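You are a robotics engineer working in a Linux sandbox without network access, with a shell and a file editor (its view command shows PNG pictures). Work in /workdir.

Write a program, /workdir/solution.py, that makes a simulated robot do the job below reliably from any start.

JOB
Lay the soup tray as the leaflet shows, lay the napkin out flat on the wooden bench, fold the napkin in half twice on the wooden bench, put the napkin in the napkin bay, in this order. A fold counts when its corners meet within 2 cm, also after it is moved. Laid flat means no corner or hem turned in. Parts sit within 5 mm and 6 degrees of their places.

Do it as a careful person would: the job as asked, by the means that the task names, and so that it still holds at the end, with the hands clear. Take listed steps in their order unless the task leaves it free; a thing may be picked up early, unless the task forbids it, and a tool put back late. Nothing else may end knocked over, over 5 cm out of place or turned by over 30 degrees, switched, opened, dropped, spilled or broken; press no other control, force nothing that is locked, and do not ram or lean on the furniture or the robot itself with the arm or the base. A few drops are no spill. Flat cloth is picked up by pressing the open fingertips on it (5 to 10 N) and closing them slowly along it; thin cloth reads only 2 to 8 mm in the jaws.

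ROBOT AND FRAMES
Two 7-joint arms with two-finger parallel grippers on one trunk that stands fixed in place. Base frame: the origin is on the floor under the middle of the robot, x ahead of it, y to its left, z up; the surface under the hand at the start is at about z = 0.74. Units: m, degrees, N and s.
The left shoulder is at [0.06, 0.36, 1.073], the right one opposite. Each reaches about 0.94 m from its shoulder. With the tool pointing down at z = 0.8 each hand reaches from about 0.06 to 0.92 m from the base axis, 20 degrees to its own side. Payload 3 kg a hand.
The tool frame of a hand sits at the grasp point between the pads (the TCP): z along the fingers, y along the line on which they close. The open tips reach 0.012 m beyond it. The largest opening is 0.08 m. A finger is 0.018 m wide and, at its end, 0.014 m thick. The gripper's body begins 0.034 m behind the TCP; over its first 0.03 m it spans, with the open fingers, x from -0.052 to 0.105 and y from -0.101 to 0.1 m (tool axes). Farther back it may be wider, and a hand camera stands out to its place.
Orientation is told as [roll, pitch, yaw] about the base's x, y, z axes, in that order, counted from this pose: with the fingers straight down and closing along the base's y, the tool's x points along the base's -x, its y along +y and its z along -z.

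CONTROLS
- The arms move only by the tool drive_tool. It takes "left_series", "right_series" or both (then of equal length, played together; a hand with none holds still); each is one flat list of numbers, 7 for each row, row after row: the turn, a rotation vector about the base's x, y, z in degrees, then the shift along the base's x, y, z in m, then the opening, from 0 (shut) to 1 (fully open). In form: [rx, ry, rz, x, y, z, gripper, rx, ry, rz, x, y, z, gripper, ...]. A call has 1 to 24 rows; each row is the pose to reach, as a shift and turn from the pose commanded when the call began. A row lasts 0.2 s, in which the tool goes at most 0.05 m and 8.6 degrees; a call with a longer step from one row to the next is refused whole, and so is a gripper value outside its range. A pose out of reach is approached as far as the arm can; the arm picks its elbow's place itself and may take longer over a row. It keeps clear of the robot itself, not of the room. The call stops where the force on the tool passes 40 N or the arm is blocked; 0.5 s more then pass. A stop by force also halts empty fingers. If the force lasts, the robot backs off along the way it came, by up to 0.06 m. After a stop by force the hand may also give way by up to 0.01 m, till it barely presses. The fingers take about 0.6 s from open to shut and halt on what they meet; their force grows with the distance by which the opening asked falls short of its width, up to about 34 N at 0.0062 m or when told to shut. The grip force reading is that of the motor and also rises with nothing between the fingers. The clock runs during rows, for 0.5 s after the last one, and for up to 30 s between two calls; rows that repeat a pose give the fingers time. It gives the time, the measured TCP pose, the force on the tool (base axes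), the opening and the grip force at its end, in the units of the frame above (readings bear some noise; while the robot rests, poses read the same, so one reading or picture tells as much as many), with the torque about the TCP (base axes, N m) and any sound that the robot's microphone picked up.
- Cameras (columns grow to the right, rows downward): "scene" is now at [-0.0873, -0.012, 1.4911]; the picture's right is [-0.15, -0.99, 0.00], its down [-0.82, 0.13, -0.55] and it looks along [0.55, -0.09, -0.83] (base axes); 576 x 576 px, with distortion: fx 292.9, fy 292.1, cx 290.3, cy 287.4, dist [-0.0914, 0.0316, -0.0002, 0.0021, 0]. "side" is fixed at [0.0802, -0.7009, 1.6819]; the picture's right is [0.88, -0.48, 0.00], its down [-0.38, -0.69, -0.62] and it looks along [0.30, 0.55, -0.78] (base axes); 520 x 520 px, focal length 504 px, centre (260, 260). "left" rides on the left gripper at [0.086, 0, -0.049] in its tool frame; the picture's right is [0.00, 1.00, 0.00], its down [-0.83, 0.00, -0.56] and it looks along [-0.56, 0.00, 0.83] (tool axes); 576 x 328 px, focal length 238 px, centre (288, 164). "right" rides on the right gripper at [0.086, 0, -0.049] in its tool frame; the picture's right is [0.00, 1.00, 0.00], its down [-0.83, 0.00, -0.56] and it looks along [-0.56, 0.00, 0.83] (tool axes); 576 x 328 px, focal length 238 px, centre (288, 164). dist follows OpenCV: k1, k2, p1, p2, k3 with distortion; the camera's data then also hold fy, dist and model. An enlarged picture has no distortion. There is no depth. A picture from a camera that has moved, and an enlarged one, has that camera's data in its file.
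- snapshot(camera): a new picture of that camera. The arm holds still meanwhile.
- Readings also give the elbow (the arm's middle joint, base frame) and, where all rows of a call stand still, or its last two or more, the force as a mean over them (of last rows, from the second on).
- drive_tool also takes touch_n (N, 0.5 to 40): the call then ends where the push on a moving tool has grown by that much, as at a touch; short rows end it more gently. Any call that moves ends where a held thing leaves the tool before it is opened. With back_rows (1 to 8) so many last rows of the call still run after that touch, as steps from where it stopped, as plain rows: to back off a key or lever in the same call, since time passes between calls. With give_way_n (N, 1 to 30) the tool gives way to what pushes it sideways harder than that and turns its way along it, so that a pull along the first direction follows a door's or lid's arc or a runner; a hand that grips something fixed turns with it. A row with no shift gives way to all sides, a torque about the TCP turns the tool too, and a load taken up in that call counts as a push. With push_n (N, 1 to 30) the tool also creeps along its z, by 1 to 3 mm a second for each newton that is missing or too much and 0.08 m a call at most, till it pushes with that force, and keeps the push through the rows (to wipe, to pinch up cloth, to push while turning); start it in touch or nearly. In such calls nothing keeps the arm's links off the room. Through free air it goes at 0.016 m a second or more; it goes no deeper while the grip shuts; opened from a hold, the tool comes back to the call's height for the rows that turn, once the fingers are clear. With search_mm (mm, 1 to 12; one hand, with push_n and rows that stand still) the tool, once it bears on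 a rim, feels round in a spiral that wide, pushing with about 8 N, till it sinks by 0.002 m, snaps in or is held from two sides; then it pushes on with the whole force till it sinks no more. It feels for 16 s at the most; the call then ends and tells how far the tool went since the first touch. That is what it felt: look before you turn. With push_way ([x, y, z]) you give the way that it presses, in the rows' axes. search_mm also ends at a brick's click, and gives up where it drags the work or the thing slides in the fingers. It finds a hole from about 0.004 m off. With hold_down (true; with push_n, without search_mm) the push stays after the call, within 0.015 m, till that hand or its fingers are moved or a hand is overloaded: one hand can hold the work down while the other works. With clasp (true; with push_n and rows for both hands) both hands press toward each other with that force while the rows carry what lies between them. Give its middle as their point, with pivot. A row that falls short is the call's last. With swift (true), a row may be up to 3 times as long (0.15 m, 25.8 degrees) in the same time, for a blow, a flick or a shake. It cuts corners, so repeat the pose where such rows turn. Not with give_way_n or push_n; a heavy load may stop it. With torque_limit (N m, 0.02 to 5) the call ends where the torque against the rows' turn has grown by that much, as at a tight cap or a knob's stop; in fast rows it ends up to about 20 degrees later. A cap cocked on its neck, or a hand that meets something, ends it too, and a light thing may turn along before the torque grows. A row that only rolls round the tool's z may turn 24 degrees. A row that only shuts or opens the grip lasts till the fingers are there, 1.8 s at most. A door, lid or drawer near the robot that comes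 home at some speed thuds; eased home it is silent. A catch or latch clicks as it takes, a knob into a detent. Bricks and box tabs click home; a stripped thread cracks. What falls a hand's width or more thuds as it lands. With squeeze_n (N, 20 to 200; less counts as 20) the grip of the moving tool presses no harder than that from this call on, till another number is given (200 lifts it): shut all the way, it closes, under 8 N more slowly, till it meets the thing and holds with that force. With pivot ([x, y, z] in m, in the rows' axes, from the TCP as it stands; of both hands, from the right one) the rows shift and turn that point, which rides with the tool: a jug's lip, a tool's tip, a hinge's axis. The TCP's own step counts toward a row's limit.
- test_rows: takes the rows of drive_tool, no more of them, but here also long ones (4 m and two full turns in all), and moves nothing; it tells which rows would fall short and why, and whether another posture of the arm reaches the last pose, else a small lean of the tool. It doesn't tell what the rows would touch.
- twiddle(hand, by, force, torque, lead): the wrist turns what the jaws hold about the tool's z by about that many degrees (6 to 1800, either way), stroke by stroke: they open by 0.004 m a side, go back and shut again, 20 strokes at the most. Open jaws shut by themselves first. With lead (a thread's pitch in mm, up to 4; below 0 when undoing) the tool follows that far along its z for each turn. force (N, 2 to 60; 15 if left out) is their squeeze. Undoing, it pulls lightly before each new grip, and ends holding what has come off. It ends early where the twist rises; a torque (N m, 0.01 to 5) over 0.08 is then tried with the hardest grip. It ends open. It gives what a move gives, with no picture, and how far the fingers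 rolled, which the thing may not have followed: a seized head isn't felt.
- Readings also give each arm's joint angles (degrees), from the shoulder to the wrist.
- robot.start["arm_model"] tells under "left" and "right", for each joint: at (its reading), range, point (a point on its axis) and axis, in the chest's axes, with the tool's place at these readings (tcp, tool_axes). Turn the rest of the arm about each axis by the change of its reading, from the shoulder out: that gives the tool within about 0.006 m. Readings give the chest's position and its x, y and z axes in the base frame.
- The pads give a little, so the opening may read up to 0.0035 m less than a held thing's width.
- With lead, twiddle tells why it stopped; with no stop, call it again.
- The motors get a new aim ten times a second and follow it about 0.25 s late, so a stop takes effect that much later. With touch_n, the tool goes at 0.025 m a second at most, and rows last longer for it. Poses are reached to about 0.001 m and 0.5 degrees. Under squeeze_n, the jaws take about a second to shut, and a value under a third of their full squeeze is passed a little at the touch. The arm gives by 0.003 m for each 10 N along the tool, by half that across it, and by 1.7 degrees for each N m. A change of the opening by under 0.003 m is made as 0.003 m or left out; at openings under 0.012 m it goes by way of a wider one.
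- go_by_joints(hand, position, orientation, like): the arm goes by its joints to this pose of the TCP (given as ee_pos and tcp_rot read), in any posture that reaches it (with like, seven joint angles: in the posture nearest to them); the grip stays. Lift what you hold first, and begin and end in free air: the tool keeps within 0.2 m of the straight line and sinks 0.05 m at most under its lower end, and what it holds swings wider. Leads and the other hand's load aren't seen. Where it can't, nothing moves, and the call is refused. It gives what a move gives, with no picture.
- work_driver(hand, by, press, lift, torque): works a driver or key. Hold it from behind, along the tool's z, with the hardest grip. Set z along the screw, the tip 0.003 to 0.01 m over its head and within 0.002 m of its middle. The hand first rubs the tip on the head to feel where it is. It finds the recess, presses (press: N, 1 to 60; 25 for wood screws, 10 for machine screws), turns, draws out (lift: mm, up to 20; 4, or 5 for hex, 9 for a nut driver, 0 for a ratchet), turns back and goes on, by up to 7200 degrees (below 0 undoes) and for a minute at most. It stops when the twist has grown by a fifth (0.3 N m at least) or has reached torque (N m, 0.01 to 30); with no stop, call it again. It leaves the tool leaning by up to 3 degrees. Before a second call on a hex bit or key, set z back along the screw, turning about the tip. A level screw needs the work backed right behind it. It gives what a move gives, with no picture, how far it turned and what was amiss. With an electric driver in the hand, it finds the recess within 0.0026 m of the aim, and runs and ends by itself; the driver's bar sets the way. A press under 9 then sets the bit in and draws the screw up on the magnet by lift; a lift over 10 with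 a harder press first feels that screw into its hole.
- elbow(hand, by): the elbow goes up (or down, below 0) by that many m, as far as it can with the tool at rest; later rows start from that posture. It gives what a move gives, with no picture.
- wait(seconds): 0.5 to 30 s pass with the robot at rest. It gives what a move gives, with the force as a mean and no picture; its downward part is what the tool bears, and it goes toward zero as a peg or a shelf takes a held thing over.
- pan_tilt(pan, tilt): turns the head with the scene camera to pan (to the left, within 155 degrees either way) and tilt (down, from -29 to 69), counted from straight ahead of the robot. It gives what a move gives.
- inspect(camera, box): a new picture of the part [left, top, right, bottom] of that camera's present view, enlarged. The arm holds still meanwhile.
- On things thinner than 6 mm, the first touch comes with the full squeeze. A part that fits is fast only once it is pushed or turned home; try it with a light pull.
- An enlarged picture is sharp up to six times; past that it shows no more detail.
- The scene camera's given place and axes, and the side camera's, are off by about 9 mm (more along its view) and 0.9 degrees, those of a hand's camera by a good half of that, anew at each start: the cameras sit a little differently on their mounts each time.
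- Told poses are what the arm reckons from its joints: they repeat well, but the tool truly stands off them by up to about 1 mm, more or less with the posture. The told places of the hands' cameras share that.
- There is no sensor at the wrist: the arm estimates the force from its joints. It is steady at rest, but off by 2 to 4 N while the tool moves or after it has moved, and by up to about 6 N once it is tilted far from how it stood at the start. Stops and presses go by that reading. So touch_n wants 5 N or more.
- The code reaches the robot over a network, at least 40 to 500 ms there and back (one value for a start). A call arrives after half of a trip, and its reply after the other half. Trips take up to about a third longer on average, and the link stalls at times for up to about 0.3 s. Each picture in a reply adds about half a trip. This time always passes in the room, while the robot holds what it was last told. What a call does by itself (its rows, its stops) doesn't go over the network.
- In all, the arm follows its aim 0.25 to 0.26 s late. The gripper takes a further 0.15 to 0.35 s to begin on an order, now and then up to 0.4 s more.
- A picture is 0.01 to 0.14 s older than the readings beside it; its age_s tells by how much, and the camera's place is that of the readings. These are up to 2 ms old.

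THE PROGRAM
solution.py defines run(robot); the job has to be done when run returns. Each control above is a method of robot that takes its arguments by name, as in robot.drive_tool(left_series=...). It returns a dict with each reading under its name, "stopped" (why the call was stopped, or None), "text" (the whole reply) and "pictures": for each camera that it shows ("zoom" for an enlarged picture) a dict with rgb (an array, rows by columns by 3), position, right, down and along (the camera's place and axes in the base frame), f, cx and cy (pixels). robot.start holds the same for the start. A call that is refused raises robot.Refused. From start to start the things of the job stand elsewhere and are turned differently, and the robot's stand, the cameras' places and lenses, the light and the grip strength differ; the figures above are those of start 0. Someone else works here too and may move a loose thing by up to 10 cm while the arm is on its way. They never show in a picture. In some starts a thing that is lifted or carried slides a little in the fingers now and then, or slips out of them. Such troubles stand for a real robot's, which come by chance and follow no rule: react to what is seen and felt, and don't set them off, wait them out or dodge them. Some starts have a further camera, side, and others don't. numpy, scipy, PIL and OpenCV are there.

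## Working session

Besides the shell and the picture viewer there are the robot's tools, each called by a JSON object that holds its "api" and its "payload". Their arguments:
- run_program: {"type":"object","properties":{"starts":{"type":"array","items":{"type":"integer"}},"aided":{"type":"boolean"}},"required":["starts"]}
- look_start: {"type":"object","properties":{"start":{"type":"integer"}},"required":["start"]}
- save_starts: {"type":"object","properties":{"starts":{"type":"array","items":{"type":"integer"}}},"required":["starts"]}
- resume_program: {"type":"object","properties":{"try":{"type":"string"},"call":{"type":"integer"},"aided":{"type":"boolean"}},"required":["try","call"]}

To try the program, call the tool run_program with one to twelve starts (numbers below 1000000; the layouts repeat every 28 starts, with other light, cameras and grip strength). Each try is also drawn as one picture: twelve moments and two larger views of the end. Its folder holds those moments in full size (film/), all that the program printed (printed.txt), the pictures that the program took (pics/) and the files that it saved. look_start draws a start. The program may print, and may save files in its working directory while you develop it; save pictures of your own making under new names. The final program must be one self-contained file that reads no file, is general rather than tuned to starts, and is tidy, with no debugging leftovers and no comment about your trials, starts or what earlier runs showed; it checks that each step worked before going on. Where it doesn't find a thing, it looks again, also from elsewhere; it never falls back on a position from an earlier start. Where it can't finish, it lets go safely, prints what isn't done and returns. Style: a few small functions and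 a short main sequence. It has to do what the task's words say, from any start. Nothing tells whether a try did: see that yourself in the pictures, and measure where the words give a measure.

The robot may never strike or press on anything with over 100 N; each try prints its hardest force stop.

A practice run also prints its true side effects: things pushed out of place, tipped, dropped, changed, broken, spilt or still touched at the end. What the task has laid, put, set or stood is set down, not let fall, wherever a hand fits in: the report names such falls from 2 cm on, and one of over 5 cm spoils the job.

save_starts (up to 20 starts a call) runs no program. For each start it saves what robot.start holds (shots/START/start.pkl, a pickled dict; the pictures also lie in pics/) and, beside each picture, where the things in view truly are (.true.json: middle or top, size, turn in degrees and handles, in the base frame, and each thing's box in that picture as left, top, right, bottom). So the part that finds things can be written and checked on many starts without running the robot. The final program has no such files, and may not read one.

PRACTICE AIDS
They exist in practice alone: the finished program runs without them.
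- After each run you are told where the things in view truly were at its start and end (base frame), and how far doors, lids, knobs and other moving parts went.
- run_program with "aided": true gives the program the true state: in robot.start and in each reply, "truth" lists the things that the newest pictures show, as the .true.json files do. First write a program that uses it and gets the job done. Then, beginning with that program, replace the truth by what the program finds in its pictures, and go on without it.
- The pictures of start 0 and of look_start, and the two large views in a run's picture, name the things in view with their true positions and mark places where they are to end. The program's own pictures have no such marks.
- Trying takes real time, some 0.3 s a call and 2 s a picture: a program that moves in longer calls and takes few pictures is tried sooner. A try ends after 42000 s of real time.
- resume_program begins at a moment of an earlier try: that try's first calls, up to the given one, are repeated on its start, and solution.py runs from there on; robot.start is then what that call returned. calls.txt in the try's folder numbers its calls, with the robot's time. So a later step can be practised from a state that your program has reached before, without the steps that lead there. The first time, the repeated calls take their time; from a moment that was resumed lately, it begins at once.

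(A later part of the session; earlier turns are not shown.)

```bash
cd /workdir; wc -l part/*; cat part/70_napkin*
```

```text
    69 part/10_basics.py
    98 part/20_views.py
   164 part/25_arms.py
   126 part/30_tray.py
    93 part/40_ware.py
   162 part/45_find.py
   238 part/50_bench.py
   228 part/60_laying.py
   125 part/70_napkin.py
   291 part/80_holding.py
   220 part/82_spreading.py
   192 part/85_folding.py
    39 part/90_main.py
  2045 total


# ---------------------------------------------------------------- seeing the napkin

SIDE, PIXEL = 0.30, 0.001


def line_through(points):
    """The line that fits these points best, in homogeneous form."""
    dx, dy, x, y = cv2.fitLine(np.float32(points * 1000), cv2.DIST_HUBER, 2, 0.01, 0.01)[:, 0]
    return np.cross([x / 1000, y / 1000, 1], [dx, dy, 0])


class Sheet:
    """The napkin as seen from straight above. Its outline runs anticlockwise, in steps of 4 mm."""

    def __init__(self, view, middle, z):
        self.view, self.z, self.corner = view, z, np.asarray(middle[:2]) - 0.4
        tint, free = (ground(view, image, z, self.corner, (800, 800), PIXEL) for image in (view.tint, view.free))
        self.white = ramp(tint[..., 0], 0.8, 0.2).astype(np.float32)
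        red = cv2.morphologyEx(np.uint8((tint[..., 0] > 0.4) & (tint[..., 1] < 0.05)) & free, cv2.MORPH_OPEN, np.ones((3, 3)))
        cloth = (tint[..., 0] - 2 * tint[..., 1] > 0.36) & cv2.dilate(red, disc(0.014)) & free
        cloth = cv2.morphologyEx(cloth, cv2.MORPH_CLOSE, disc(0.014))
        rim = max(cv2.findContours(cloth, cv2.RETR_EXTERNAL, cv2.CHAIN_APPROX_NONE)[0], key=cv2.contourArea, default=np.zeros((1, 1, 2), int))
        self.mask = cv2.fillPoly(np.zeros_like(cloth), [rim], 1)
        self.share = self.mask.sum() * (PIXEL / SIDE) ** 2
        self.whole = not (cv2.dilate(self.mask, disc(0.008)) > free).any()
        rim = gaussian_filter1d(self.corner + PIXEL * rim[:, 0, ::-1], 2.5, axis=0, mode="wrap")
        run = np.r_[0, np.cumsum(np.linalg.norm(np.diff(rim, axis=0), axis=1))]
        self.outline = np.array([np.interp(np.arange(0, run[-1] + 1e-6, 0.004), run, rim[:, k]) for k in (0, 1)]).T
        self.inward = unit(np.roll(self.outline, -2, 0) - np.roll(self.outline, 2, 0))[:, ::-1] * [-1, 1]
        self.middle = (self.outline.min(0) + self.outline.max(0)) / 2

    def sample(self, image, xy):
        return map_coordinates(image, np.moveaxis((xy - self.corner) / PIXEL, -1, 0), order=1)

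    def enlarged(self, arms, xy, reach):
        """What lies within reach of this place, from an enlarged picture of the left camera, which has not moved since."""
        pixels = self.view.project(np.array([at(xy + reach * towards(a), self.z) for a in range(0, 360, 45)]))
        part = np.clip([pixels.min(0), pixels.max(0)], 0, self.view.free.shape[::-1])
        return Sheet(arms.look("left", [int(value) for value in part.ravel()]), xy, self.z)

    def bluntness(self, xy):
        """How far the corner about here falls short of the point where its two edges meet."""
        k = np.linalg.norm(self.outline - xy, axis=1).argmin()
        edges = [line_through(self.outline[(k + way * np.arange(6, 14)) % len(self.outline)]) for way in (1, -1)]
        point = np.cross(*edges)
        return np.linalg.norm(self.outline - point[:2] / point[2], axis=1).min()

    def hems(self):
        """How much each place of the outline is a hem: red at first, with a white line running along behind."""
        depths = np.arange(0.008, 0.043, 0.002)
        inward = unit(gaussian_filter1d(self.inward, 2, axis=0, mode="wrap"))
        across = self.sample(self.white * self.mask, self.outline[:, None] + depths[:, None] * inward[:, None])
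        across = uniform_filter1d(across, 10, axis=0, mode="wrap")
        return ramp(across[:, depths > 0.024].max(1) - across[:, depths < 0.021].max(1), 0.2, 0.5)

    def grain(self):
        """How much each place of the outline runs along the lines of the pattern."""
        dx, dy = np.gradient(cv2.GaussianBlur(self.white, (0, 0), 2)) * cv2.erode(self.mask, disc(0.012))
        size, bearing = np.hypot(dx, dy), 4 * np.arctan2(dy, dx)
        total, cos, sin = (self.sample(cv2.GaussianBlur(size * part, (0, 0), 12), self.outline + 0.02 * self.inward)
                           for part in (1, np.cos(bearing), np.sin(bearing)))
        bearing = 4 * np.arctan2(*gaussian_filter1d(self.inward, 3, axis=0, mode="wrap").T[::-1])
        return ramp((cos * np.cos(bearing) + sin * np.sin(bearing)) / (total + 1e-6), 0.1, 0.5)

    def tips(self):
        """The square corners of the outline that look like the napkin's own: {place in the outline: point}."""
        outline, depths, tips = self.outline, np.arange(0.006, 0.058, 0.002), {}
        lines = [np.exp(-((depths - margin) / 0.005) ** 2) for margin in np.arange(0.024, 0.043, 0.003)]
        jut = ((np.roll(outline, 8, 0) / 2 + np.roll(outline, -8, 0) / 2 - outline) * self.inward).sum(1)
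        for k in np.flatnonzero((jut > 0.012) & (jut == maximum_filter1d(jut, 11, mode="wrap"))):
            ahead, behind = (outline[(k + way * np.array([3, 7, 12])) % len(outline)] for way in (1, -1))
            a, b = unit(ahead[2] - ahead[0]), unit(behind[2] - behind[0])
            if 55 < angle(a, b) < 125:
                point = ahead[1] + a * np.linalg.solve(np.c_[a, -b], behind[1] - ahead[1])[0]
                white = self.sample(self.white * self.mask, point + depths[:, None, None] * a + depths[:, None] * b)
                if max(np.corrcoef(white.ravel(), np.maximum.outer(p, q).ravel())[0, 1] for p in lines for q in lines) > 0.62:
                    tips[k] = point
        return tips

    def corner_near(self, xy, ways):
        """The corner about here between the edges that face these two ways, or None."""
        axes = towards(np.array(ways)).T
        near = (self.outline - xy) @ axes.T
        near = near[abs(near).max(1) < 0.08]
        tip = near[near.sum(1).argmax()] if len(near) else np.ones(2)
        return xy + near[np.linalg.norm(near - tip, axis=1) < 0.009].max(0) @ axes if abs(tip).max() < 0.05 else None

    def corners(self, line):
        """The corners of the quadrangle that fits the outline, anticlockwise; the first side runs about along line."""
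        slope = -cv2.minAreaRect(np.float32(self.outline * [1000, -1000]))[2]
        slope += 90 * round((line - slope) / 90)
        lines = []
        for a in slope + np.arange(0, 360, 90):
            along, depth = (self.outline @ np.array([towards(a), towards(a + 90)]).T).T
            along, depth = ramp(along, along.min(), along.max()), ramp(depth, depth.min(), depth.max())
            lines.append(line_through(self.outline[(abs(along - 0.5) < 0.36) & (depth < 0.4)]))
        crossings = np.cross(np.roll(lines, 1, axis=0), lines)
        return crossings[:, :2] / crossings[:, 2:]


def make_way(bench, xy):
    """Take the right hand well aside if the left one is to work at a place on its side."""
    if xy[1] < 0.08:
        bench.rest("right")


def look_at_napkin(bench, xy, span=0.42):
    """The napkin as the left camera shows it from above, sought from this place on."""
    for place in (xy, (0.75, bench.left - 0.2), (0.45, bench.left - 0.22), bench.tray, (0.8, bench.left - 0.25)):
        for _ in range(5):
            make_way(bench, place)
            yaw, slant = (30, 5) if place[1] < -0.05 else (0, np.clip((place[0] - 0.55) * 120, 0, 30))
            view = bench.view("left", place[:2] + 0.1 * span * towards(yaw), span, yaw, slant)
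            sheet = Sheet(view.without(bench.pieces), place, FLOOR if bench.is_on_tray(place) else BENCH + 0.001)
            note_sheet(sheet)  # DEV
            if sheet.share < 0.06:
                break
            if sheet.whole and distance(sheet.middle, place) < 0.12:
                return sheet
            place, span = sheet.middle + 0.5 * (not sheet.whole) * (sheet.middle - place[:2]), min(span + 0.03, 0.5)
        else:
            return sheet
    raise Unfinished("the napkin was not found")
```

```bash
cd /workdir; cat part/80_holding*
```

```text
# ---------------------------------------------------------------- handling the napkin

# The fingers, opened by GAPE, gather a pleat that is PLEAT wide, FOOT from the hem and INSET from the corner.
GAPE, PLEAT, FOOT, INSET = 0.046, 0.038, 0.019, 0.011
PUSH, FIRM_PUSH = 9, 16
DROP = SIDE - PLEAT - FOOT
HANG = DROP + 0.035
# A lay by two hands: how far the hands are out from its end, how high, and how far they lean.
# It begins SWEEP behind, so that the lower hem is brushed along the bench.
SWEEP, AMIDST = DROP + 0.06, 0.12
SLOPE = [(0.015 - SWEEP, DROP - 0.005, 0), (-0.228, 0.223, 0), (-0.167, 0.165, 0), (-0.107, 0.108, -17), (-0.047, 0.05, -34)]
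LANDING = [(-0.01, 0.03, -34), (-0.003, 0.022, -31), (0, 0.014, -27), (0, 0.009, -22), (0, 0.007, 5)]
STANDBY = (np.array([0.38, -0.18, 1.03]), tool(60))


def fingertips(xy, z, rotation, way=0, tilt=0):
    """The pose with the fingertips z above this place of the bench and the hand leant by tilt towards way."""
    rotation = turn(at(towards(way + 90), 0), tilt) @ rotation
    return at(xy, BENCH + z) - 0.012 * rotation[:, 2], rotation


class Hold:
    """Both hands at a hem, half a span from its middle. line runs from right to left hand, way out over the hem."""

    def __init__(self, middle, line, side, half):
        self.middle, self.line, self.side, self.half, self.way = np.asarray(middle), line, side, half, line + 90 * side
        self.ends = dict(zip(HANDS, middle + half * np.outer([1, -1], towards(line))))

    @classmethod
    def between(cls, a, b, inset=0.0):
        """The hold on the hem from a to b that has the cloth on its left."""
        line = (heading(b - a) + 22) % 180 - 22
        return cls((a + b) / 2, line, -np.sign(towards(line) @ (b - a)), distance(a, b) / 2 - inset)

    def to(self, middle, line):
        return Hold(middle, line, self.side, self.half)

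    def within(self, hem, shift):
        """This hold on that wider one: at its right end (shift -1), in its middle (0) or at its left end (1)."""
        return self.to(hem.middle + shift * (hem.half - self.half) * towards(hem.line), hem.line)

    def wider(self, by):
        return Hold(self.middle, self.line, self.side, self.half + by)

    def corners(self):
        return dict(zip(HANDS, self.middle + (self.half + INSET) * np.outer([1, -1], towards(self.line))))

    def poses(self, out=0.0, z=0.0, tilt=0, opening=0.0):
        """The inner fingers behind the pleat, or so far out from there. The hands lean apart for room and reach."""
        poses = {}
        for hand, outward in zip(HANDS, (self.line, self.line + 180)):
            xy = self.ends[hand] + (out + opening / 2 - PLEAT - FOOT) * towards(self.way)
            reach = max(distance(xy + 0.207 * np.sin(np.radians(a)) * towards(self.way), SHOULDER[hand]) for a in (tilt, max(tilt, 0)))
            lean = max(15 * ramp(self.half, 0.11, 0.06), 20 * ramp(reach, 0.765, 0.83),
                       22 * ramp(self.half, 0.125, 0.09) * ramp(self.line, 85, 60) * (z > 0.085))
            pose = fingertips(xy - 0.009 * min(lean / 10, 1) * towards(outward), z + 0.009 * np.sin(np.radians(lean)),
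                              tool(outward + 180, -lean), self.way, tilt)
            poses[hand] = eased(hand, *pose) if z > 0.05 else pose
        return poses

    def astride(self, z, tilt=0):
        """The open fingers over the place of the pleat."""
        return self.poses((PLEAT - GAPE) / 2, z, tilt, GAPE)

    def __str__(self):  # DEV
        return _fmt((self.middle, float(self.line), int(self.side), self.half))  # DEV


def awkwardness(relief, poses):
    """The cost of these poses by room, by reach, and by how near the right hand is to the left shoulder."""
    cost = 0
    for hand, (position, rotation) in poses.items():
        strained = strain(hand, position, rotation)
        cost += relief.crowding(hand_points(GAPE) @ rotation.T + position) + 1.5 * strained ** 2 + 40 * max(strained - 0.9, 0)
    return cost + (150 * max(0.34 - off_left_shoulder(*poses["right"]), 0) if "right" in poses else 0)


def off_left_shoulder(position, rotation):
    return min(distance(position - back * rotation[:, 2], SHOULDER["left"]) for back in (0, 0.207))


def effort(relief, poses):
    """The cost of pressing in these poses; near its shoulder the left arm judders when it presses on cloth."""
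    return awkwardness(relief, poses) + (200 * max(0.475 - off_left_shoulder(*poses["left"]), 0) if "left" in poses else 0)


def crossing(hold, out=0.0):
    """The cost of the right arm's coming near the left one, with the hands so far out from this hold."""
    x, y = hold.middle + (out - PLEAT - FOOT) * towards(hold.way)
    excess = [(y - 0.26 - 0.0042 * hold.line) / 0.025, (x - 0.56 - 0.006 * hold.line) / 0.03, (20 - hold.line) / 20, (hold.line - 120) / 20]
    return np.sum(np.maximum(excess, 0) ** 2)


def hold_effort(relief, hold):
    return effort(relief, hold.astride(0.008)) + crossing(hold)


def hang_effort(hold, out):
    """The cost of holding the napkin up so far out from this hold."""
    poses = hold.poses(out, HANG)
    stretched, (x, y, _) = max(stretch(hand, *pose) for hand, pose in poses.items()), poses["right"][0]
    return 40 * max(stretched - 0.75, 0) + crossing(hold, out) / 2 + 500 * (max(0.26 - x, 0) + max(y - 0.39, 0))


def is_free(bench, relief, points, margin):
    """Whether all these places are on the bare bench."""
    on_bench = (points[:, 0] > bench.front + margin) & (points[:, 1] < bench.left - margin)
    return on_bench.all() and relief.grown[(-1, *cells(points))].max() < BENCH + 0.005


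def creases(corners):
    """The holds that pinch the flat napkin up along one of its two middle lines, to be drawn out to either side."""
    middles = (corners + np.roll(corners, -1, 0)) / 2
    holds = [Hold.between(middles[k], middles[k - 2], INSET) for k in range(4)]
    return [hold.to(hold.middle + (FOOT + PLEAT / 2) * towards(hold.way), hold.line) for hold in holds]


def survey(bench, pitch=0.025):
    """The places where the napkin can be spread: for each, by the way that a hem faces, its cost, its hold and the cost of halving it."""
    relief, squares = bench.relief(), []
    points = box((-0.155, -0.155, 0), (0.155, 0.155, 0), 0.03)
    for x, y, slope in itertools.product(np.arange(0.18, 0.4, pitch), np.arange(0.17, 0.46, pitch), range(0, 90, 10)):
        middle = np.array([bench.front + x, bench.left - y])
        if is_free(bench, relief, on_tray([*middle, slope], points), 0.015):
            corners = middle + SIDE / 2 ** 0.5 * towards(slope - 45 + np.arange(0, 360, 90)).T
            hems = [Hold.between(corners[k], corners[k - 3], INSET) for k in range(4)]
            halving = [hold_effort(relief, hold) for hold in creases(corners)[:2]]
            squares.append({slope + 90 * k: (hold_effort(relief, hem), hem, halving[k % 2]) for k, hem in enumerate(hems)})
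    return squares if len(squares) > 120 or pitch < 0.015 else survey(bench, pitch / 2)


def holding(arms):
    return [hand for hand in HANDS if 0.0006 < arms.width(hand) < 0.012 and arms.opening[hand] == 0]


def has_brought(arms, poses, within):
    """Whether both hands are this near to their poses and still hold the cloth."""
    return holding(arms) == list(HANDS) and all(np.linalg.norm(arms.pose(hand)[0] - poses[hand][0]) < within for hand in HANDS)


def hover(bench, poses, opening):
    """Bring the hands to these poses from above, one after the other and each in its natural posture."""
    arms, middle = bench.arms, np.mean([position for position, _ in poses.values()], axis=0)
    for hand, (position, rotation) in poses.items():
        above = eased(hand, at(position + 0.05 * unit(position - middle), BENCH + 0.17), rotation)
        bench.travel(hand, *above, opening)
        arms.repose(hand, *above)
    lower = {hand: (at(position, max(position[2], BENCH + 0.06)), rotation) for hand, (position, rotation) in poses.items()}
    require(not arms.go(lower, poses, hold=1), "the hands cannot get to the napkin")


def press(arms, hands):
    """Let the fingertips sink from just above the cloth till they bear on it."""
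    for rows, push in ((5, 7), (3, PUSH), (3, PUSH), (3, PUSH), (3, PUSH)):
        before = [arms.pose(hand)[0][2] for hand in hands]
        require(not arms.go({hand: () for hand in hands}, rows=rows, push_n=push), "the fingers met something hard")
        if push == PUSH and all(z - arms.pose(hand)[0][2] < 0.0015 or arms.state[hand + "_contact_force"][2] > 7 for z, hand in zip(before, hands)):
            break
    require(all(arms.pose(hand)[0][2] < BENCH + 0.037 for hand in hands), "something hard lies under the napkin")


def work_fingers(arms, hands, opening, outward, push=PUSH):
    """Open or close the fingers slowly while they press; with outward, only the finger on that side moves."""
    goal = {}
    for hand in hands:
        position, rotation = arms.pose(hand)
        goal[hand] = position + (opening - arms.opening[hand]) / 2 * (rotation[:2, 1] @ outward) * rotation[:, 1], None, opening
    arms.go(goal, rows=10, hold=2 * (opening > 0.012), push_n=push)


def pinch(arms, hands, outward):
    """Press the open fingertips on the cloth, close them slowly along it and grip what they have gathered."""
    press(arms, hands)
    work_fingers(arms, hands, 0.008, outward)
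    arms.go({hand: (arms.pose(hand)[0] + 0.001 * UP, None, 0.0) for hand in hands}, hold=2)
    if any(arms.state[hand + "_grip_force"] < 15 for hand in hands):
        arms.go({hand: (arms.pose(hand)[0] + 0.002 * UP,) for hand in hands}, hold=3)
    if weak := [hand for hand in holding(arms) if arms.state[hand + "_grip_force"] < 8]:
        arms.go({hand: (None, None, 0.014) for hand in weak}, hold=1)
        arms.go({hand: (None, None, 0.0) for hand in weak}, hold=4)
        note("WEAK", weak, [arms.state[hand + "_grip_force"] for hand in weak])  # DEV
    note_cloth(arms, "pinched")  # DEV
    arms.misses = 0 if holding(arms) == list(hands) else arms.misses + 1
    if arms.misses and len(hands) == 2:
        press(arms, hands)
        work_fingers(arms, hands, GAPE, outward)
    require(not arms.misses, "the fingers missed the napkin")


def lower_cloth(bench, hands):
    """Lower the cloth that these hands hold onto the bench, well in from its edges. Returns why that stopped, or None."""
    relief, poses = bench.relief(), {hand: bench.arms.pose(hand) for hand in hands}
    middle = np.mean([position for position, _ in poses.values()], axis=0)
    shift = (middle[2] > BENCH + 0.1) * at(np.clip(middle[:2], (bench.front + 0.2, -1), (1, bench.left - 0.13)) - middle[:2], 0)
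    drop = max(-max(relief.rise(hand_points(GAPE) @ r.T + p + shift)[1] for p, r in poses.values()) - 0.006, 0)
    return bench.arms.go(*({hand: (p + shift - z * UP,) for hand, (p, _) in poses.items()} for z in (0, drop)), step=0.03)


def withdraw(bench):
    """Set down any cloth that is still held, open the fingers, and take the hands up and the right one away."""
    arms = bench.arms
    if holding(arms) and lower_cloth(bench, holding(arms)) and holding(arms) == list(HANDS):
        arms.go({"right": (None, None, 0.03)}, rows=3)
        bench.travel("right", *STANDBY)
        lower_cloth(bench, ["left"])
    if holding(arms):
        arms.go({hand: (None, None, 0.03) for hand in holding(arms)}, rows=3)
    low = {hand: arms.pose(hand) for hand in HANDS if arms.pose(hand)[0][2] < BENCH + 0.12}
    if low:
        arms.go(*({hand: (at(position, BENCH + heights[hand]) - 0.02 * rotation[:, 2],) for hand, (position, rotation) in low.items()}
                  for heights in ({"left": 0.08, "right": 0.08}, {"left": 0.17, "right": 0.11})), rows=2)
    if arms.pose("right")[0][1] > STANDBY[0][1] + 0.02:
        bench.travel("right", *STANDBY)


def aim_at_corners(bench, hold):
    """The hold on the two corners that the hands' cameras show about at those of this one."""
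    corners = [Sheet(bench.look(hand), xy, BENCH + 0.001).corner_near(xy, (hold.way, heading(xy - hold.middle)))
               for hand, xy in hold.corners().items()]
    note_corners(hold, corners)  # DEV
    require(all(corner is not None for corner in corners), "the napkin's corners are not where they should be")
    return Hold((corners[0] + corners[1]) / 2, heading(corners[0] - corners[1]), hold.side, distance(*corners) / 2 - INSET)


def take(arms, hold, outward):
    """Pinch up a pleat with both hands; after a miss, with more weight on one finger or the other."""
    tilt = (0, 0.7, -0.7)[arms.misses % 3]
    require(not arms.go(hold.astride(0.012, tilt), hold=1), "the hands cannot get to the napkin")
    pinch(arms, HANDS, outward)


def carry(arms, hold, end, out, height, tilt=0):
    """Turn the hold till the arms do not cross, lift the napkin to this height, and bring it so far out from this end."""
    way = [hold.poses(z=0.04)]
    if hold.line < (55 if height > 0.2 else 35):
        pivot = hold.ends["right"] + 0.3 * (end.middle - hold.middle)
        way += [hold.to(pivot + hold.half * towards(line), line).poses(z=0.09) for line in np.linspace(hold.line, 60, 4)[1:]]
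        hold = hold.to(pivot + hold.half * towards(60), 60)
    start = hold.to(hold.middle - (height - 0.2) * 0.7 * towards(hold.way), hold.line)
    shift = end.middle + out * towards(end.way) - start.middle
    shares = np.linspace(0, 1, int(max(abs(end.line - start.line) / 15, np.linalg.norm(shift) / 0.08)) + 2)
    way += [end.to(start.middle + s * shift, start.line + s * (end.line - start.line)).poses(0, height, s * tilt) for s in shares]
    if arms.go(*way, step=0.04, hold=2) and holding(arms) == list(HANDS):
        arms.go(way[-1], step=0.04)
    note_cloth(arms, "hang")  # DEV
    if not has_brought(arms, way[-1], 0.025):
        arms.go(start.poses(z=min(arms.pose("left")[0][2] - BENCH, height)), step=0.04)
        raise Unfinished("the napkin could not be carried")


def widest(hold):
    """The hold, as wide as drawing its hem taut can make it."""
    return hold.wider(min(0.03, SIDE / 2 - INSET + 0.008 - hold.half))


def draw_taut(arms, end, out):
    """Move the hands apart till the hem between them is taut. Returns the hold with that span."""
    def span(poses):
        return distance(*(position for position, _ in poses))

    def reached():
        return wide.wider((span(map(arms.pose, HANDS)) - span(wide.poses(out, HANG).values())) / 2)

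    wide = widest(end)
    arms.go(wide.poses(out, HANG), step=0.0015, touch_n=5)
    if 0 < (short := SIDE / 2 - INSET + 0.004 - reached().half) < 0.008:
        arms.go(reached().wider(short).poses(out, HANG), step=0.001, touch_n=5)
    note("taut", end.half, reached().half - end.half, arms.state["stopped"] is not None)  # DEV
    return reached().wider(-0.001)


def shake(arms, hold, out):
    """Shake the hanging napkin, so that what is turned in at its lower hem falls open."""
    note_cloth(arms, "unshaken")  # DEV
    arms.go(*5 * [hold.poses(out + 0.07, HANG), hold.poses(out - 0.07, HANG)], hold.poses(out, HANG), step=0.15, hold=3, swift=True)
    note_cloth(arms, "shaken")  # DEV


def set_down(arms, end):
    """Set the held hem down with its foot outwards, step back with the inner fingers, and draw the pleat flat with the outer ones."""
    outward = towards(end.way)
    arms.go(*(end.poses(*step) for step in LANDING), step=0.02, hold=1)
    require(has_brought(arms, end.poses(*LANDING[-1]), 0.01), "the napkin could not be set down")
    press(arms, HANDS)
    work_fingers(arms, HANDS, 0.036, -outward)
    level = {hand: (arms.pose(hand)[0] + at(0.001 * outward, -0.002), rotation) for hand, (_, rotation) in end.poses().items()}
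    arms.go(level, rows=3, hold=3, push_n=FIRM_PUSH)
    work_fingers(arms, HANDS, 0.078, outward, FIRM_PUSH)
    note_snap(arms, "opened", end)  # DEV
```

```bash
cd /workdir; cat part/82_spreading*
```

```text
# ---------------------------------------------------------------- spreading the napkin

def sides_of(corners):
    return np.linalg.norm(np.roll(corners, -1, 0) - corners, axis=1)


def flaws(sheet):
    """The worst flaw of the nearly flat napkin's outline, where 1 is the limit."""
    corners, hems = sheet.corners(90), sheet.hems()
    apart = np.linalg.norm(corners[:, None] - sheet.outline, axis=2)
    tucked = 1 - uniform_filter1d(np.where(apart.min(0) > 0.035, hems, 1), 12, mode="wrap").min()
    notch = (((np.roll(sheet.outline, 7, 0) + np.roll(sheet.outline, -7, 0)) / 2 - sheet.outline) * -sheet.inward).sum(1).max()
    note("flat?", sheet.share, sides_of(corners), apart.min(1), hems.mean(), tucked, notch)  # DEV
    return max((1.02 - sheet.share) / 0.04, (SIDE - sides_of(corners).min()) / 0.013, apart.min(1).max() / 0.013,
               tucked / 0.55, notch / 0.005, (1 - hems.mean()) / 0.1)


def dog_ears(bench, sheet):
    """Those corners of the nearly flat napkin that enlarged pictures show to be turned in."""
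    corners = sheet.corners(90)
    gaps = [sheet.enlarged(bench.arms, xy + 0.025 * unit(corners.mean(0) - xy), 0.075).bluntness(xy) for xy in corners]
    note_ears(corners, gaps)  # DEV
    return [xy for xy, gap in zip(corners, gaps) if gap > 0.009]


def snug(sheet, hold):
    """The hold, moved across its line till each hand is at the edge of the cloth."""
    depths, inward = np.arange(-0.012, 0.03, 0.001), -towards(hold.way)
    left, right = (xy + depths[sheet.sample(sheet.mask, xy + depths[:, None] * inward).argmax()] * inward for xy in hold.ends.values())
    return Hold((left + right) / 2, hold.line + (heading(left - right) - hold.line + 180) % 360 - 180, hold.side, distance(left, right) / 2)


def choose_hold(bench, sheet, ease, failed, last, ears):
    """The best hold on one hem: wide, at corners, and rather not on the hem that was held last or at a dog-ear.

    Returns it and the ways, counted from its line, that the corners in it face; or None.
    """
    relief, points, count = bench.relief(), sheet.outline.copy(), len(sheet.outline)
    is_tip = np.zeros(count, bool)
    for k, point in sheet.tips().items():
        points[np.arange(k - 2, k + 3) % count], is_tip[np.arange(k - 2, k + 3) % count] = point, True
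    first, steps = (index.ravel() for index in np.mgrid[0:count, 36:min(count // 2, 82) + 1])
    final = (first + steps) % count
    a, b = points[first], points[final]
    chords, along = np.linalg.norm(b - a, axis=1), unit(b - a)
    inward = along[:, ::-1] * [-1, 1]
    sums = np.cumsum(np.tile(np.maximum(sheet.hems(), 0.65 * sheet.grain()), 2))
    score = ramp((sums[first + steps - 5] - sums[first + 5]) / (steps - 10), 0.35, 0.9)
    score *= (0.004 * steps < 1.04 * chords) & (chords < 1.03 * SIDE)
    for end, index, way in ((a, first, 1), (b, final, -1)):
        score *= (unit(points[(index + 6 * way) % count] - end) * way * along).sum(1) > 0.93
        for depth in (0.012, PLEAT + FOOT + 0.008):
            score *= sheet.sample(sheet.mask, end + 0.008 * way * along + depth * inward) > 0
    score *= chords + 0.07 * is_tip[first] * (is_tip[final] | (along @ towards(68) > 0)) + 0.07 * is_tip[final]
    if last is not None:
        score *= np.where(inward @ towards(last.way) < -0.8, 0.55, 1)
    for xy in ears:
        score *= np.where(np.minimum(*np.linalg.norm([a - xy, b - xy], axis=2)) < 0.05, 0.5, 1)
    for hold in failed:
        score *= (np.linalg.norm((a + b) / 2 - hold.middle, axis=1) > 0.025) | (abs(chords / 2 - INSET - hold.half) > 0.02)
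    best, seen = (0.035, None), set()
    for k in np.argsort(-score)[:np.count_nonzero(score)]:
        if score[k] > best[0] and (key := (first[k] // 3, final[k] // 3)) not in seen:
            seen.add(key)
            hold = Hold.between(a[k], b[k], INSET)
            value = score[k] * ease[hold.side, hold.half > 0.12] * (1 - hold_effort(relief, hold) / 16)
            if value > best[0] and is_free(bench, relief, np.array([a[k], b[k]]), 0.005):
                best = value, (snug(sheet, hold), [90 + 90 * side * hold.side for side, index in ((-1, first[k]), (1, final[k])) if is_tip[index]])
    note("choice", best[0], best[1] and (str(best[1][0]), best[1][1], hold_effort(relief, best[1][0])), is_tip.sum() // 5)  # DEV
    return best[1]


def lay_crowding(relief, end):
    """How near the hands come to other things, and the left wrist to its shoulder, while they lay the napkin at this end."""
    steps = [*SLOPE[2:], (-0.03, 0.04, -34), *LANDING, (0.01, 0.008, 0, FULLY_OPEN)]
    crowding = max(relief.crowding(hand_points(step[3] if step[3:] else 0) @ rotation.T + position)
                   for step in steps for position, rotation in end.poses(*step).values())
    return crowding + 60 * max(0.345 - off_left_shoulder(*end.poses(*SLOPE[-1])["left"]), 0)


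def plan_lay(relief, squares, hold, corners):
    """The cost and place of the best lay by this hold: one that leaves the hem wanted next, that at a held corner, within reach."""
    options, wide, best = [], hold.half > 0.12, (np.inf, None)
    shifts = [(np.cos(np.radians(corners[0])), 0), (0, 5), (-1, 8)] if len(corners) == 1 else [(0, 0), (-1, 3)]
    for hems in squares:
        for way, (cost, hem, halving) in hems.items():
            folding = min(halving, hems[(way + 90) % 360][2] + 6)
            beside = min(hems[round(hem.line + a) % 360][0] for a in corners or (0, 180))
            later = 0.25 * min(hems[(way + 180) % 360][0], 12) + 0.5 * min(folding, 20) if wide else 0.6 * min(beside, 16)
            for shift, extra in shifts[:1 if wide else 3] if hem.side == hold.side and cost < 25 else ():
                end = hold.within(hem, shift)
                options.append((hold_effort(relief, end) + hang_effort(end, -SWEEP) + later + extra, (hem, shift)))
    for cost, place in sorted(options, key=lambda option: option[0]):
        if cost < best[0]:
            cost += 2 * max(lay_crowding(relief, end.within(*place)) for end in (hold, widest(hold)))
            best = min(best, (cost, place), key=lambda option: option[0])
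    note("ends", [(best[1] and str(hold.within(*best[1])), best[0])])  # DEV
    return best


def ease_of_lays(relief, squares):
    """How well, from 0 to 1, the napkin can be laid by a hem on either side of it, held narrowly or at full width."""
    return {(side, half > 0.12): ramp(plan_lay(relief, squares, Hold((0, 0), 90, side, half), [])[0], 50, 25)
            for side in (-1, 1) for half in (0.09, 0.139)}


def lay_by_two(bench, squares, hold, corners):
    """Lift the napkin by its hem and draw it out on the bench. Returns where that hem lies now."""
    arms, (cost, place) = bench.arms, plan_lay(bench.relief(), squares, hold, corners)
    require(cost < 55, "there is no room on the bench for the napkin")
    if len(corners) == 2 and hold.half > 0.125:
        hover(bench, hold.wider(-0.025).astride(0.08), GAPE)
        hold = aim_at_corners(bench, hold)
    else:
        hover(bench, hold.astride(0.045), GAPE)
    take(arms, hold, towards(hold.way))
    carry(arms, hold, hold.within(*place), -AMIDST, HANG)
    end = draw_taut(arms, hold.within(*place), -AMIDST).within(*place)
    shake(arms, end, -AMIDST)
    require(not arms.go(end.poses(-SWEEP, HANG), step=0.03, hold=2), "the napkin could not be carried")
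    note_cloth(arms, "settled")  # DEV
    arms.go(*(end.poses(*step) for step in SLOPE), step=0.035)
    require(has_brought(arms, end.poses(*SLOPE[-1]), 0.025), "the napkin could not be drawn out")
    set_down(arms, end)
    return end


def kite_pose(head, way, back, z):
    """The left hand's pose so far back from where it lays the napkin's head."""
    return fingertips(head - back * towards(way), z, tool(way % 180 - 90))


def plan_kite(bench):
    """The place and the way to which one hand best draws the napkin, so that both can then take a hem beside its head."""
    def cost(kite):
        head, way = kite
        right, left = head - 0.28 * towards(way + np.array([20, -20])).T
        hems = [min(hold_effort(relief, hem), 20) for hem in (Hold.between(right, head, 0.03), Hold.between(head, left, 0.03))]
        at_head, at_tail = (effort(relief, {"left": kite_pose(head, way, back, 0.01)}) for back in (0, 0.33))
        hanging = stretch("left", *eased("left", *kite_pose(head, way, 0.41, 0.41)))
        return sum(hems) + 2 * at_head + min(at_tail, 20) / 2 + 10 * hanging ** 2 + 6 * (way > 180)

    relief, shape = bench.relief(), np.array([(0.03, 0), (-0.12, 0.06), (-0.12, -0.06), (-0.25, 0.11), (-0.25, -0.11), (-0.33, -0.08), (-0.39, 0)])
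    kites = [(np.array([x, bench.left - y]), way) for x in np.arange(0.47, 0.8, 0.03) for y in np.arange(0.05, 0.5, 0.03)
             for way in (*range(30, 101, 10), *range(220, 281, 10))]
    kites = [(head, way) for head, way in kites if is_free(bench, relief, on_tray([*head, way], shape), 0.01)]
    require(kites, "there is no room on the bench for the napkin")
    note("kite", min(kites, key=cost), min(map(cost, kites)))  # DEV
    return min(kites, key=cost)


def choose_pinch(bench, sheet, shunned):
    """The left hand's pose for a pinch at a corner of the cloth, or else at its edge, but on the tray in its middle."""
    def cost(option):
        xy, extra, (position, rotation) = option
        return (effort(relief, {"left": (position - 0.008 * UP, rotation)}) + extra - 10 * distance(xy, sheet.middle)
                + sum(8 * ramp(distance(xy, place), 0.16, 0.04) for place in shunned))

    relief, tips, options = bench.relief(), sheet.tips(), []
    places = [(sheet.outline[k] + 0.028 * sheet.inward[k], 4 * (k not in tips)) for k in [*tips, *range(0, len(sheet.outline), 6)]]
    if bench.is_on_tray(sheet.middle):
        places = [(sheet.middle + 0.02 * towards(a), 0) for a in range(0, 360, 45)]
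    for xy, extra in places:
        if sheet.sample(sheet.mask, xy + 0.012 * towards(np.arange(0, 360, 60)).T).all() and xy[0] > bench.front + 0.03 and xy[1] < bench.left - 0.03:
            z, bearing = 0.016 + 0.008 * bench.is_on_tray(xy), heading(xy - SHOULDER["left"][:2])
            options += [(xy, extra + abs(lean) / 20, fingertips(xy, z, tool(bearing + yaw, lean)))
                        for yaw, lean in ((0, 0), (-60, 0), (-120, 0), (60, 0), (0, -12), (0, -20), (-170, 20), (-170, 30))]
    require(options, "the napkin lies where it cannot be picked up")
    note("by one", min(map(cost, options)), min(options, key=cost)[:2])  # DEV
    return min(options, key=cost)[2]


def lay_by_one(bench, pose, head, way):
    """Lift the napkin with the left hand and draw it out along way, up to the place for its head."""
    arms, length = bench.arms, 0.39
    hover(bench, {"left": pose}, 0.04)
    pinch(arms, ["left"], np.zeros(2))
    middle = head - length / 2 * towards(way)
    lift = [(pose[0] + (length + 0.03 if bench.is_on_tray(pose[0]) else 0.1) * UP, pose[1]),
            (at(pose[0][:2] + 0.3 * (middle - pose[0][:2]), BENCH + length + 0.05), pose[1])]
    slope = [kite_pose(head, way, z, z) for z in (length + 0.02, 0.3, 0.2, 0.1, 0.008)]
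    stopped = arms.go(*({"left": eased("left", *step)} for step in lift + slope[:1]), step=0.04, hold=2)
    require(not stopped and not arms.go(*({"left": eased("left", *step)} for step in slope[1:]), step=0.04), "the napkin could not be carried")
    press(arms, ["left"])
    work_fingers(arms, ["left"], 0.04, np.zeros(2))


def spread(bench, squares, near):
    """Lay the napkin out again and again, each time by a longer stretch of hem, till it lies flat.

    Returns it and the hold on the hem that was laid last, if any.
    """
    (head, way), ease = plan_kite(bench), ease_of_lays(bench.relief(), squares)
    holds, shunned, last, most, stalled = [], [], None, 0, 0
    for tries in range(60):
        sheet = look_at_napkin(bench, near)
        ears = dog_ears(bench, sheet) if sheet.share > 0.95 else []
        if sheet.share > 0.95 and flaws(sheet) < 1 + 0.4 * ramp(tries, 14, 30) and not ears:
            if min(hold_effort(bench.relief(), hold) for hold in creases(sheet.corners(90))) < 14:
                return sheet, last
        require(_D["sim"] < _D.get("limit", 1e9), "out of practice time")  # DEV
        most, stalled = (sheet.share, 0) if sheet.share > most + 0.05 else (most, stalled + (not holds))
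        choice = choose_hold(bench, sheet, ease, holds[:-2], last, ears) if stalled < (10 if sheet.share > 0.8 else 4) else None
        try:
            if choice:
                holds.append(choice[0])
                end = lay_by_two(bench, squares, *choice)
                holds, shunned, last, near = [], [], end, end.middle - SIDE / 2 * towards(end.way)
            else:
                pose = choose_pinch(bench, sheet, shunned)
                shunned.append(pose[0])
                lay_by_one(bench, pose, head, way)
                holds, shunned, last, near, most = [], [head], None, head - 0.16 * towards(way), 0
        except Unfinished as trouble:
            note("TROUBLE", trouble)  # DEV
            near = sheet.middle
        withdraw(bench)
    raise Unfinished("the napkin could not be laid flat")
```

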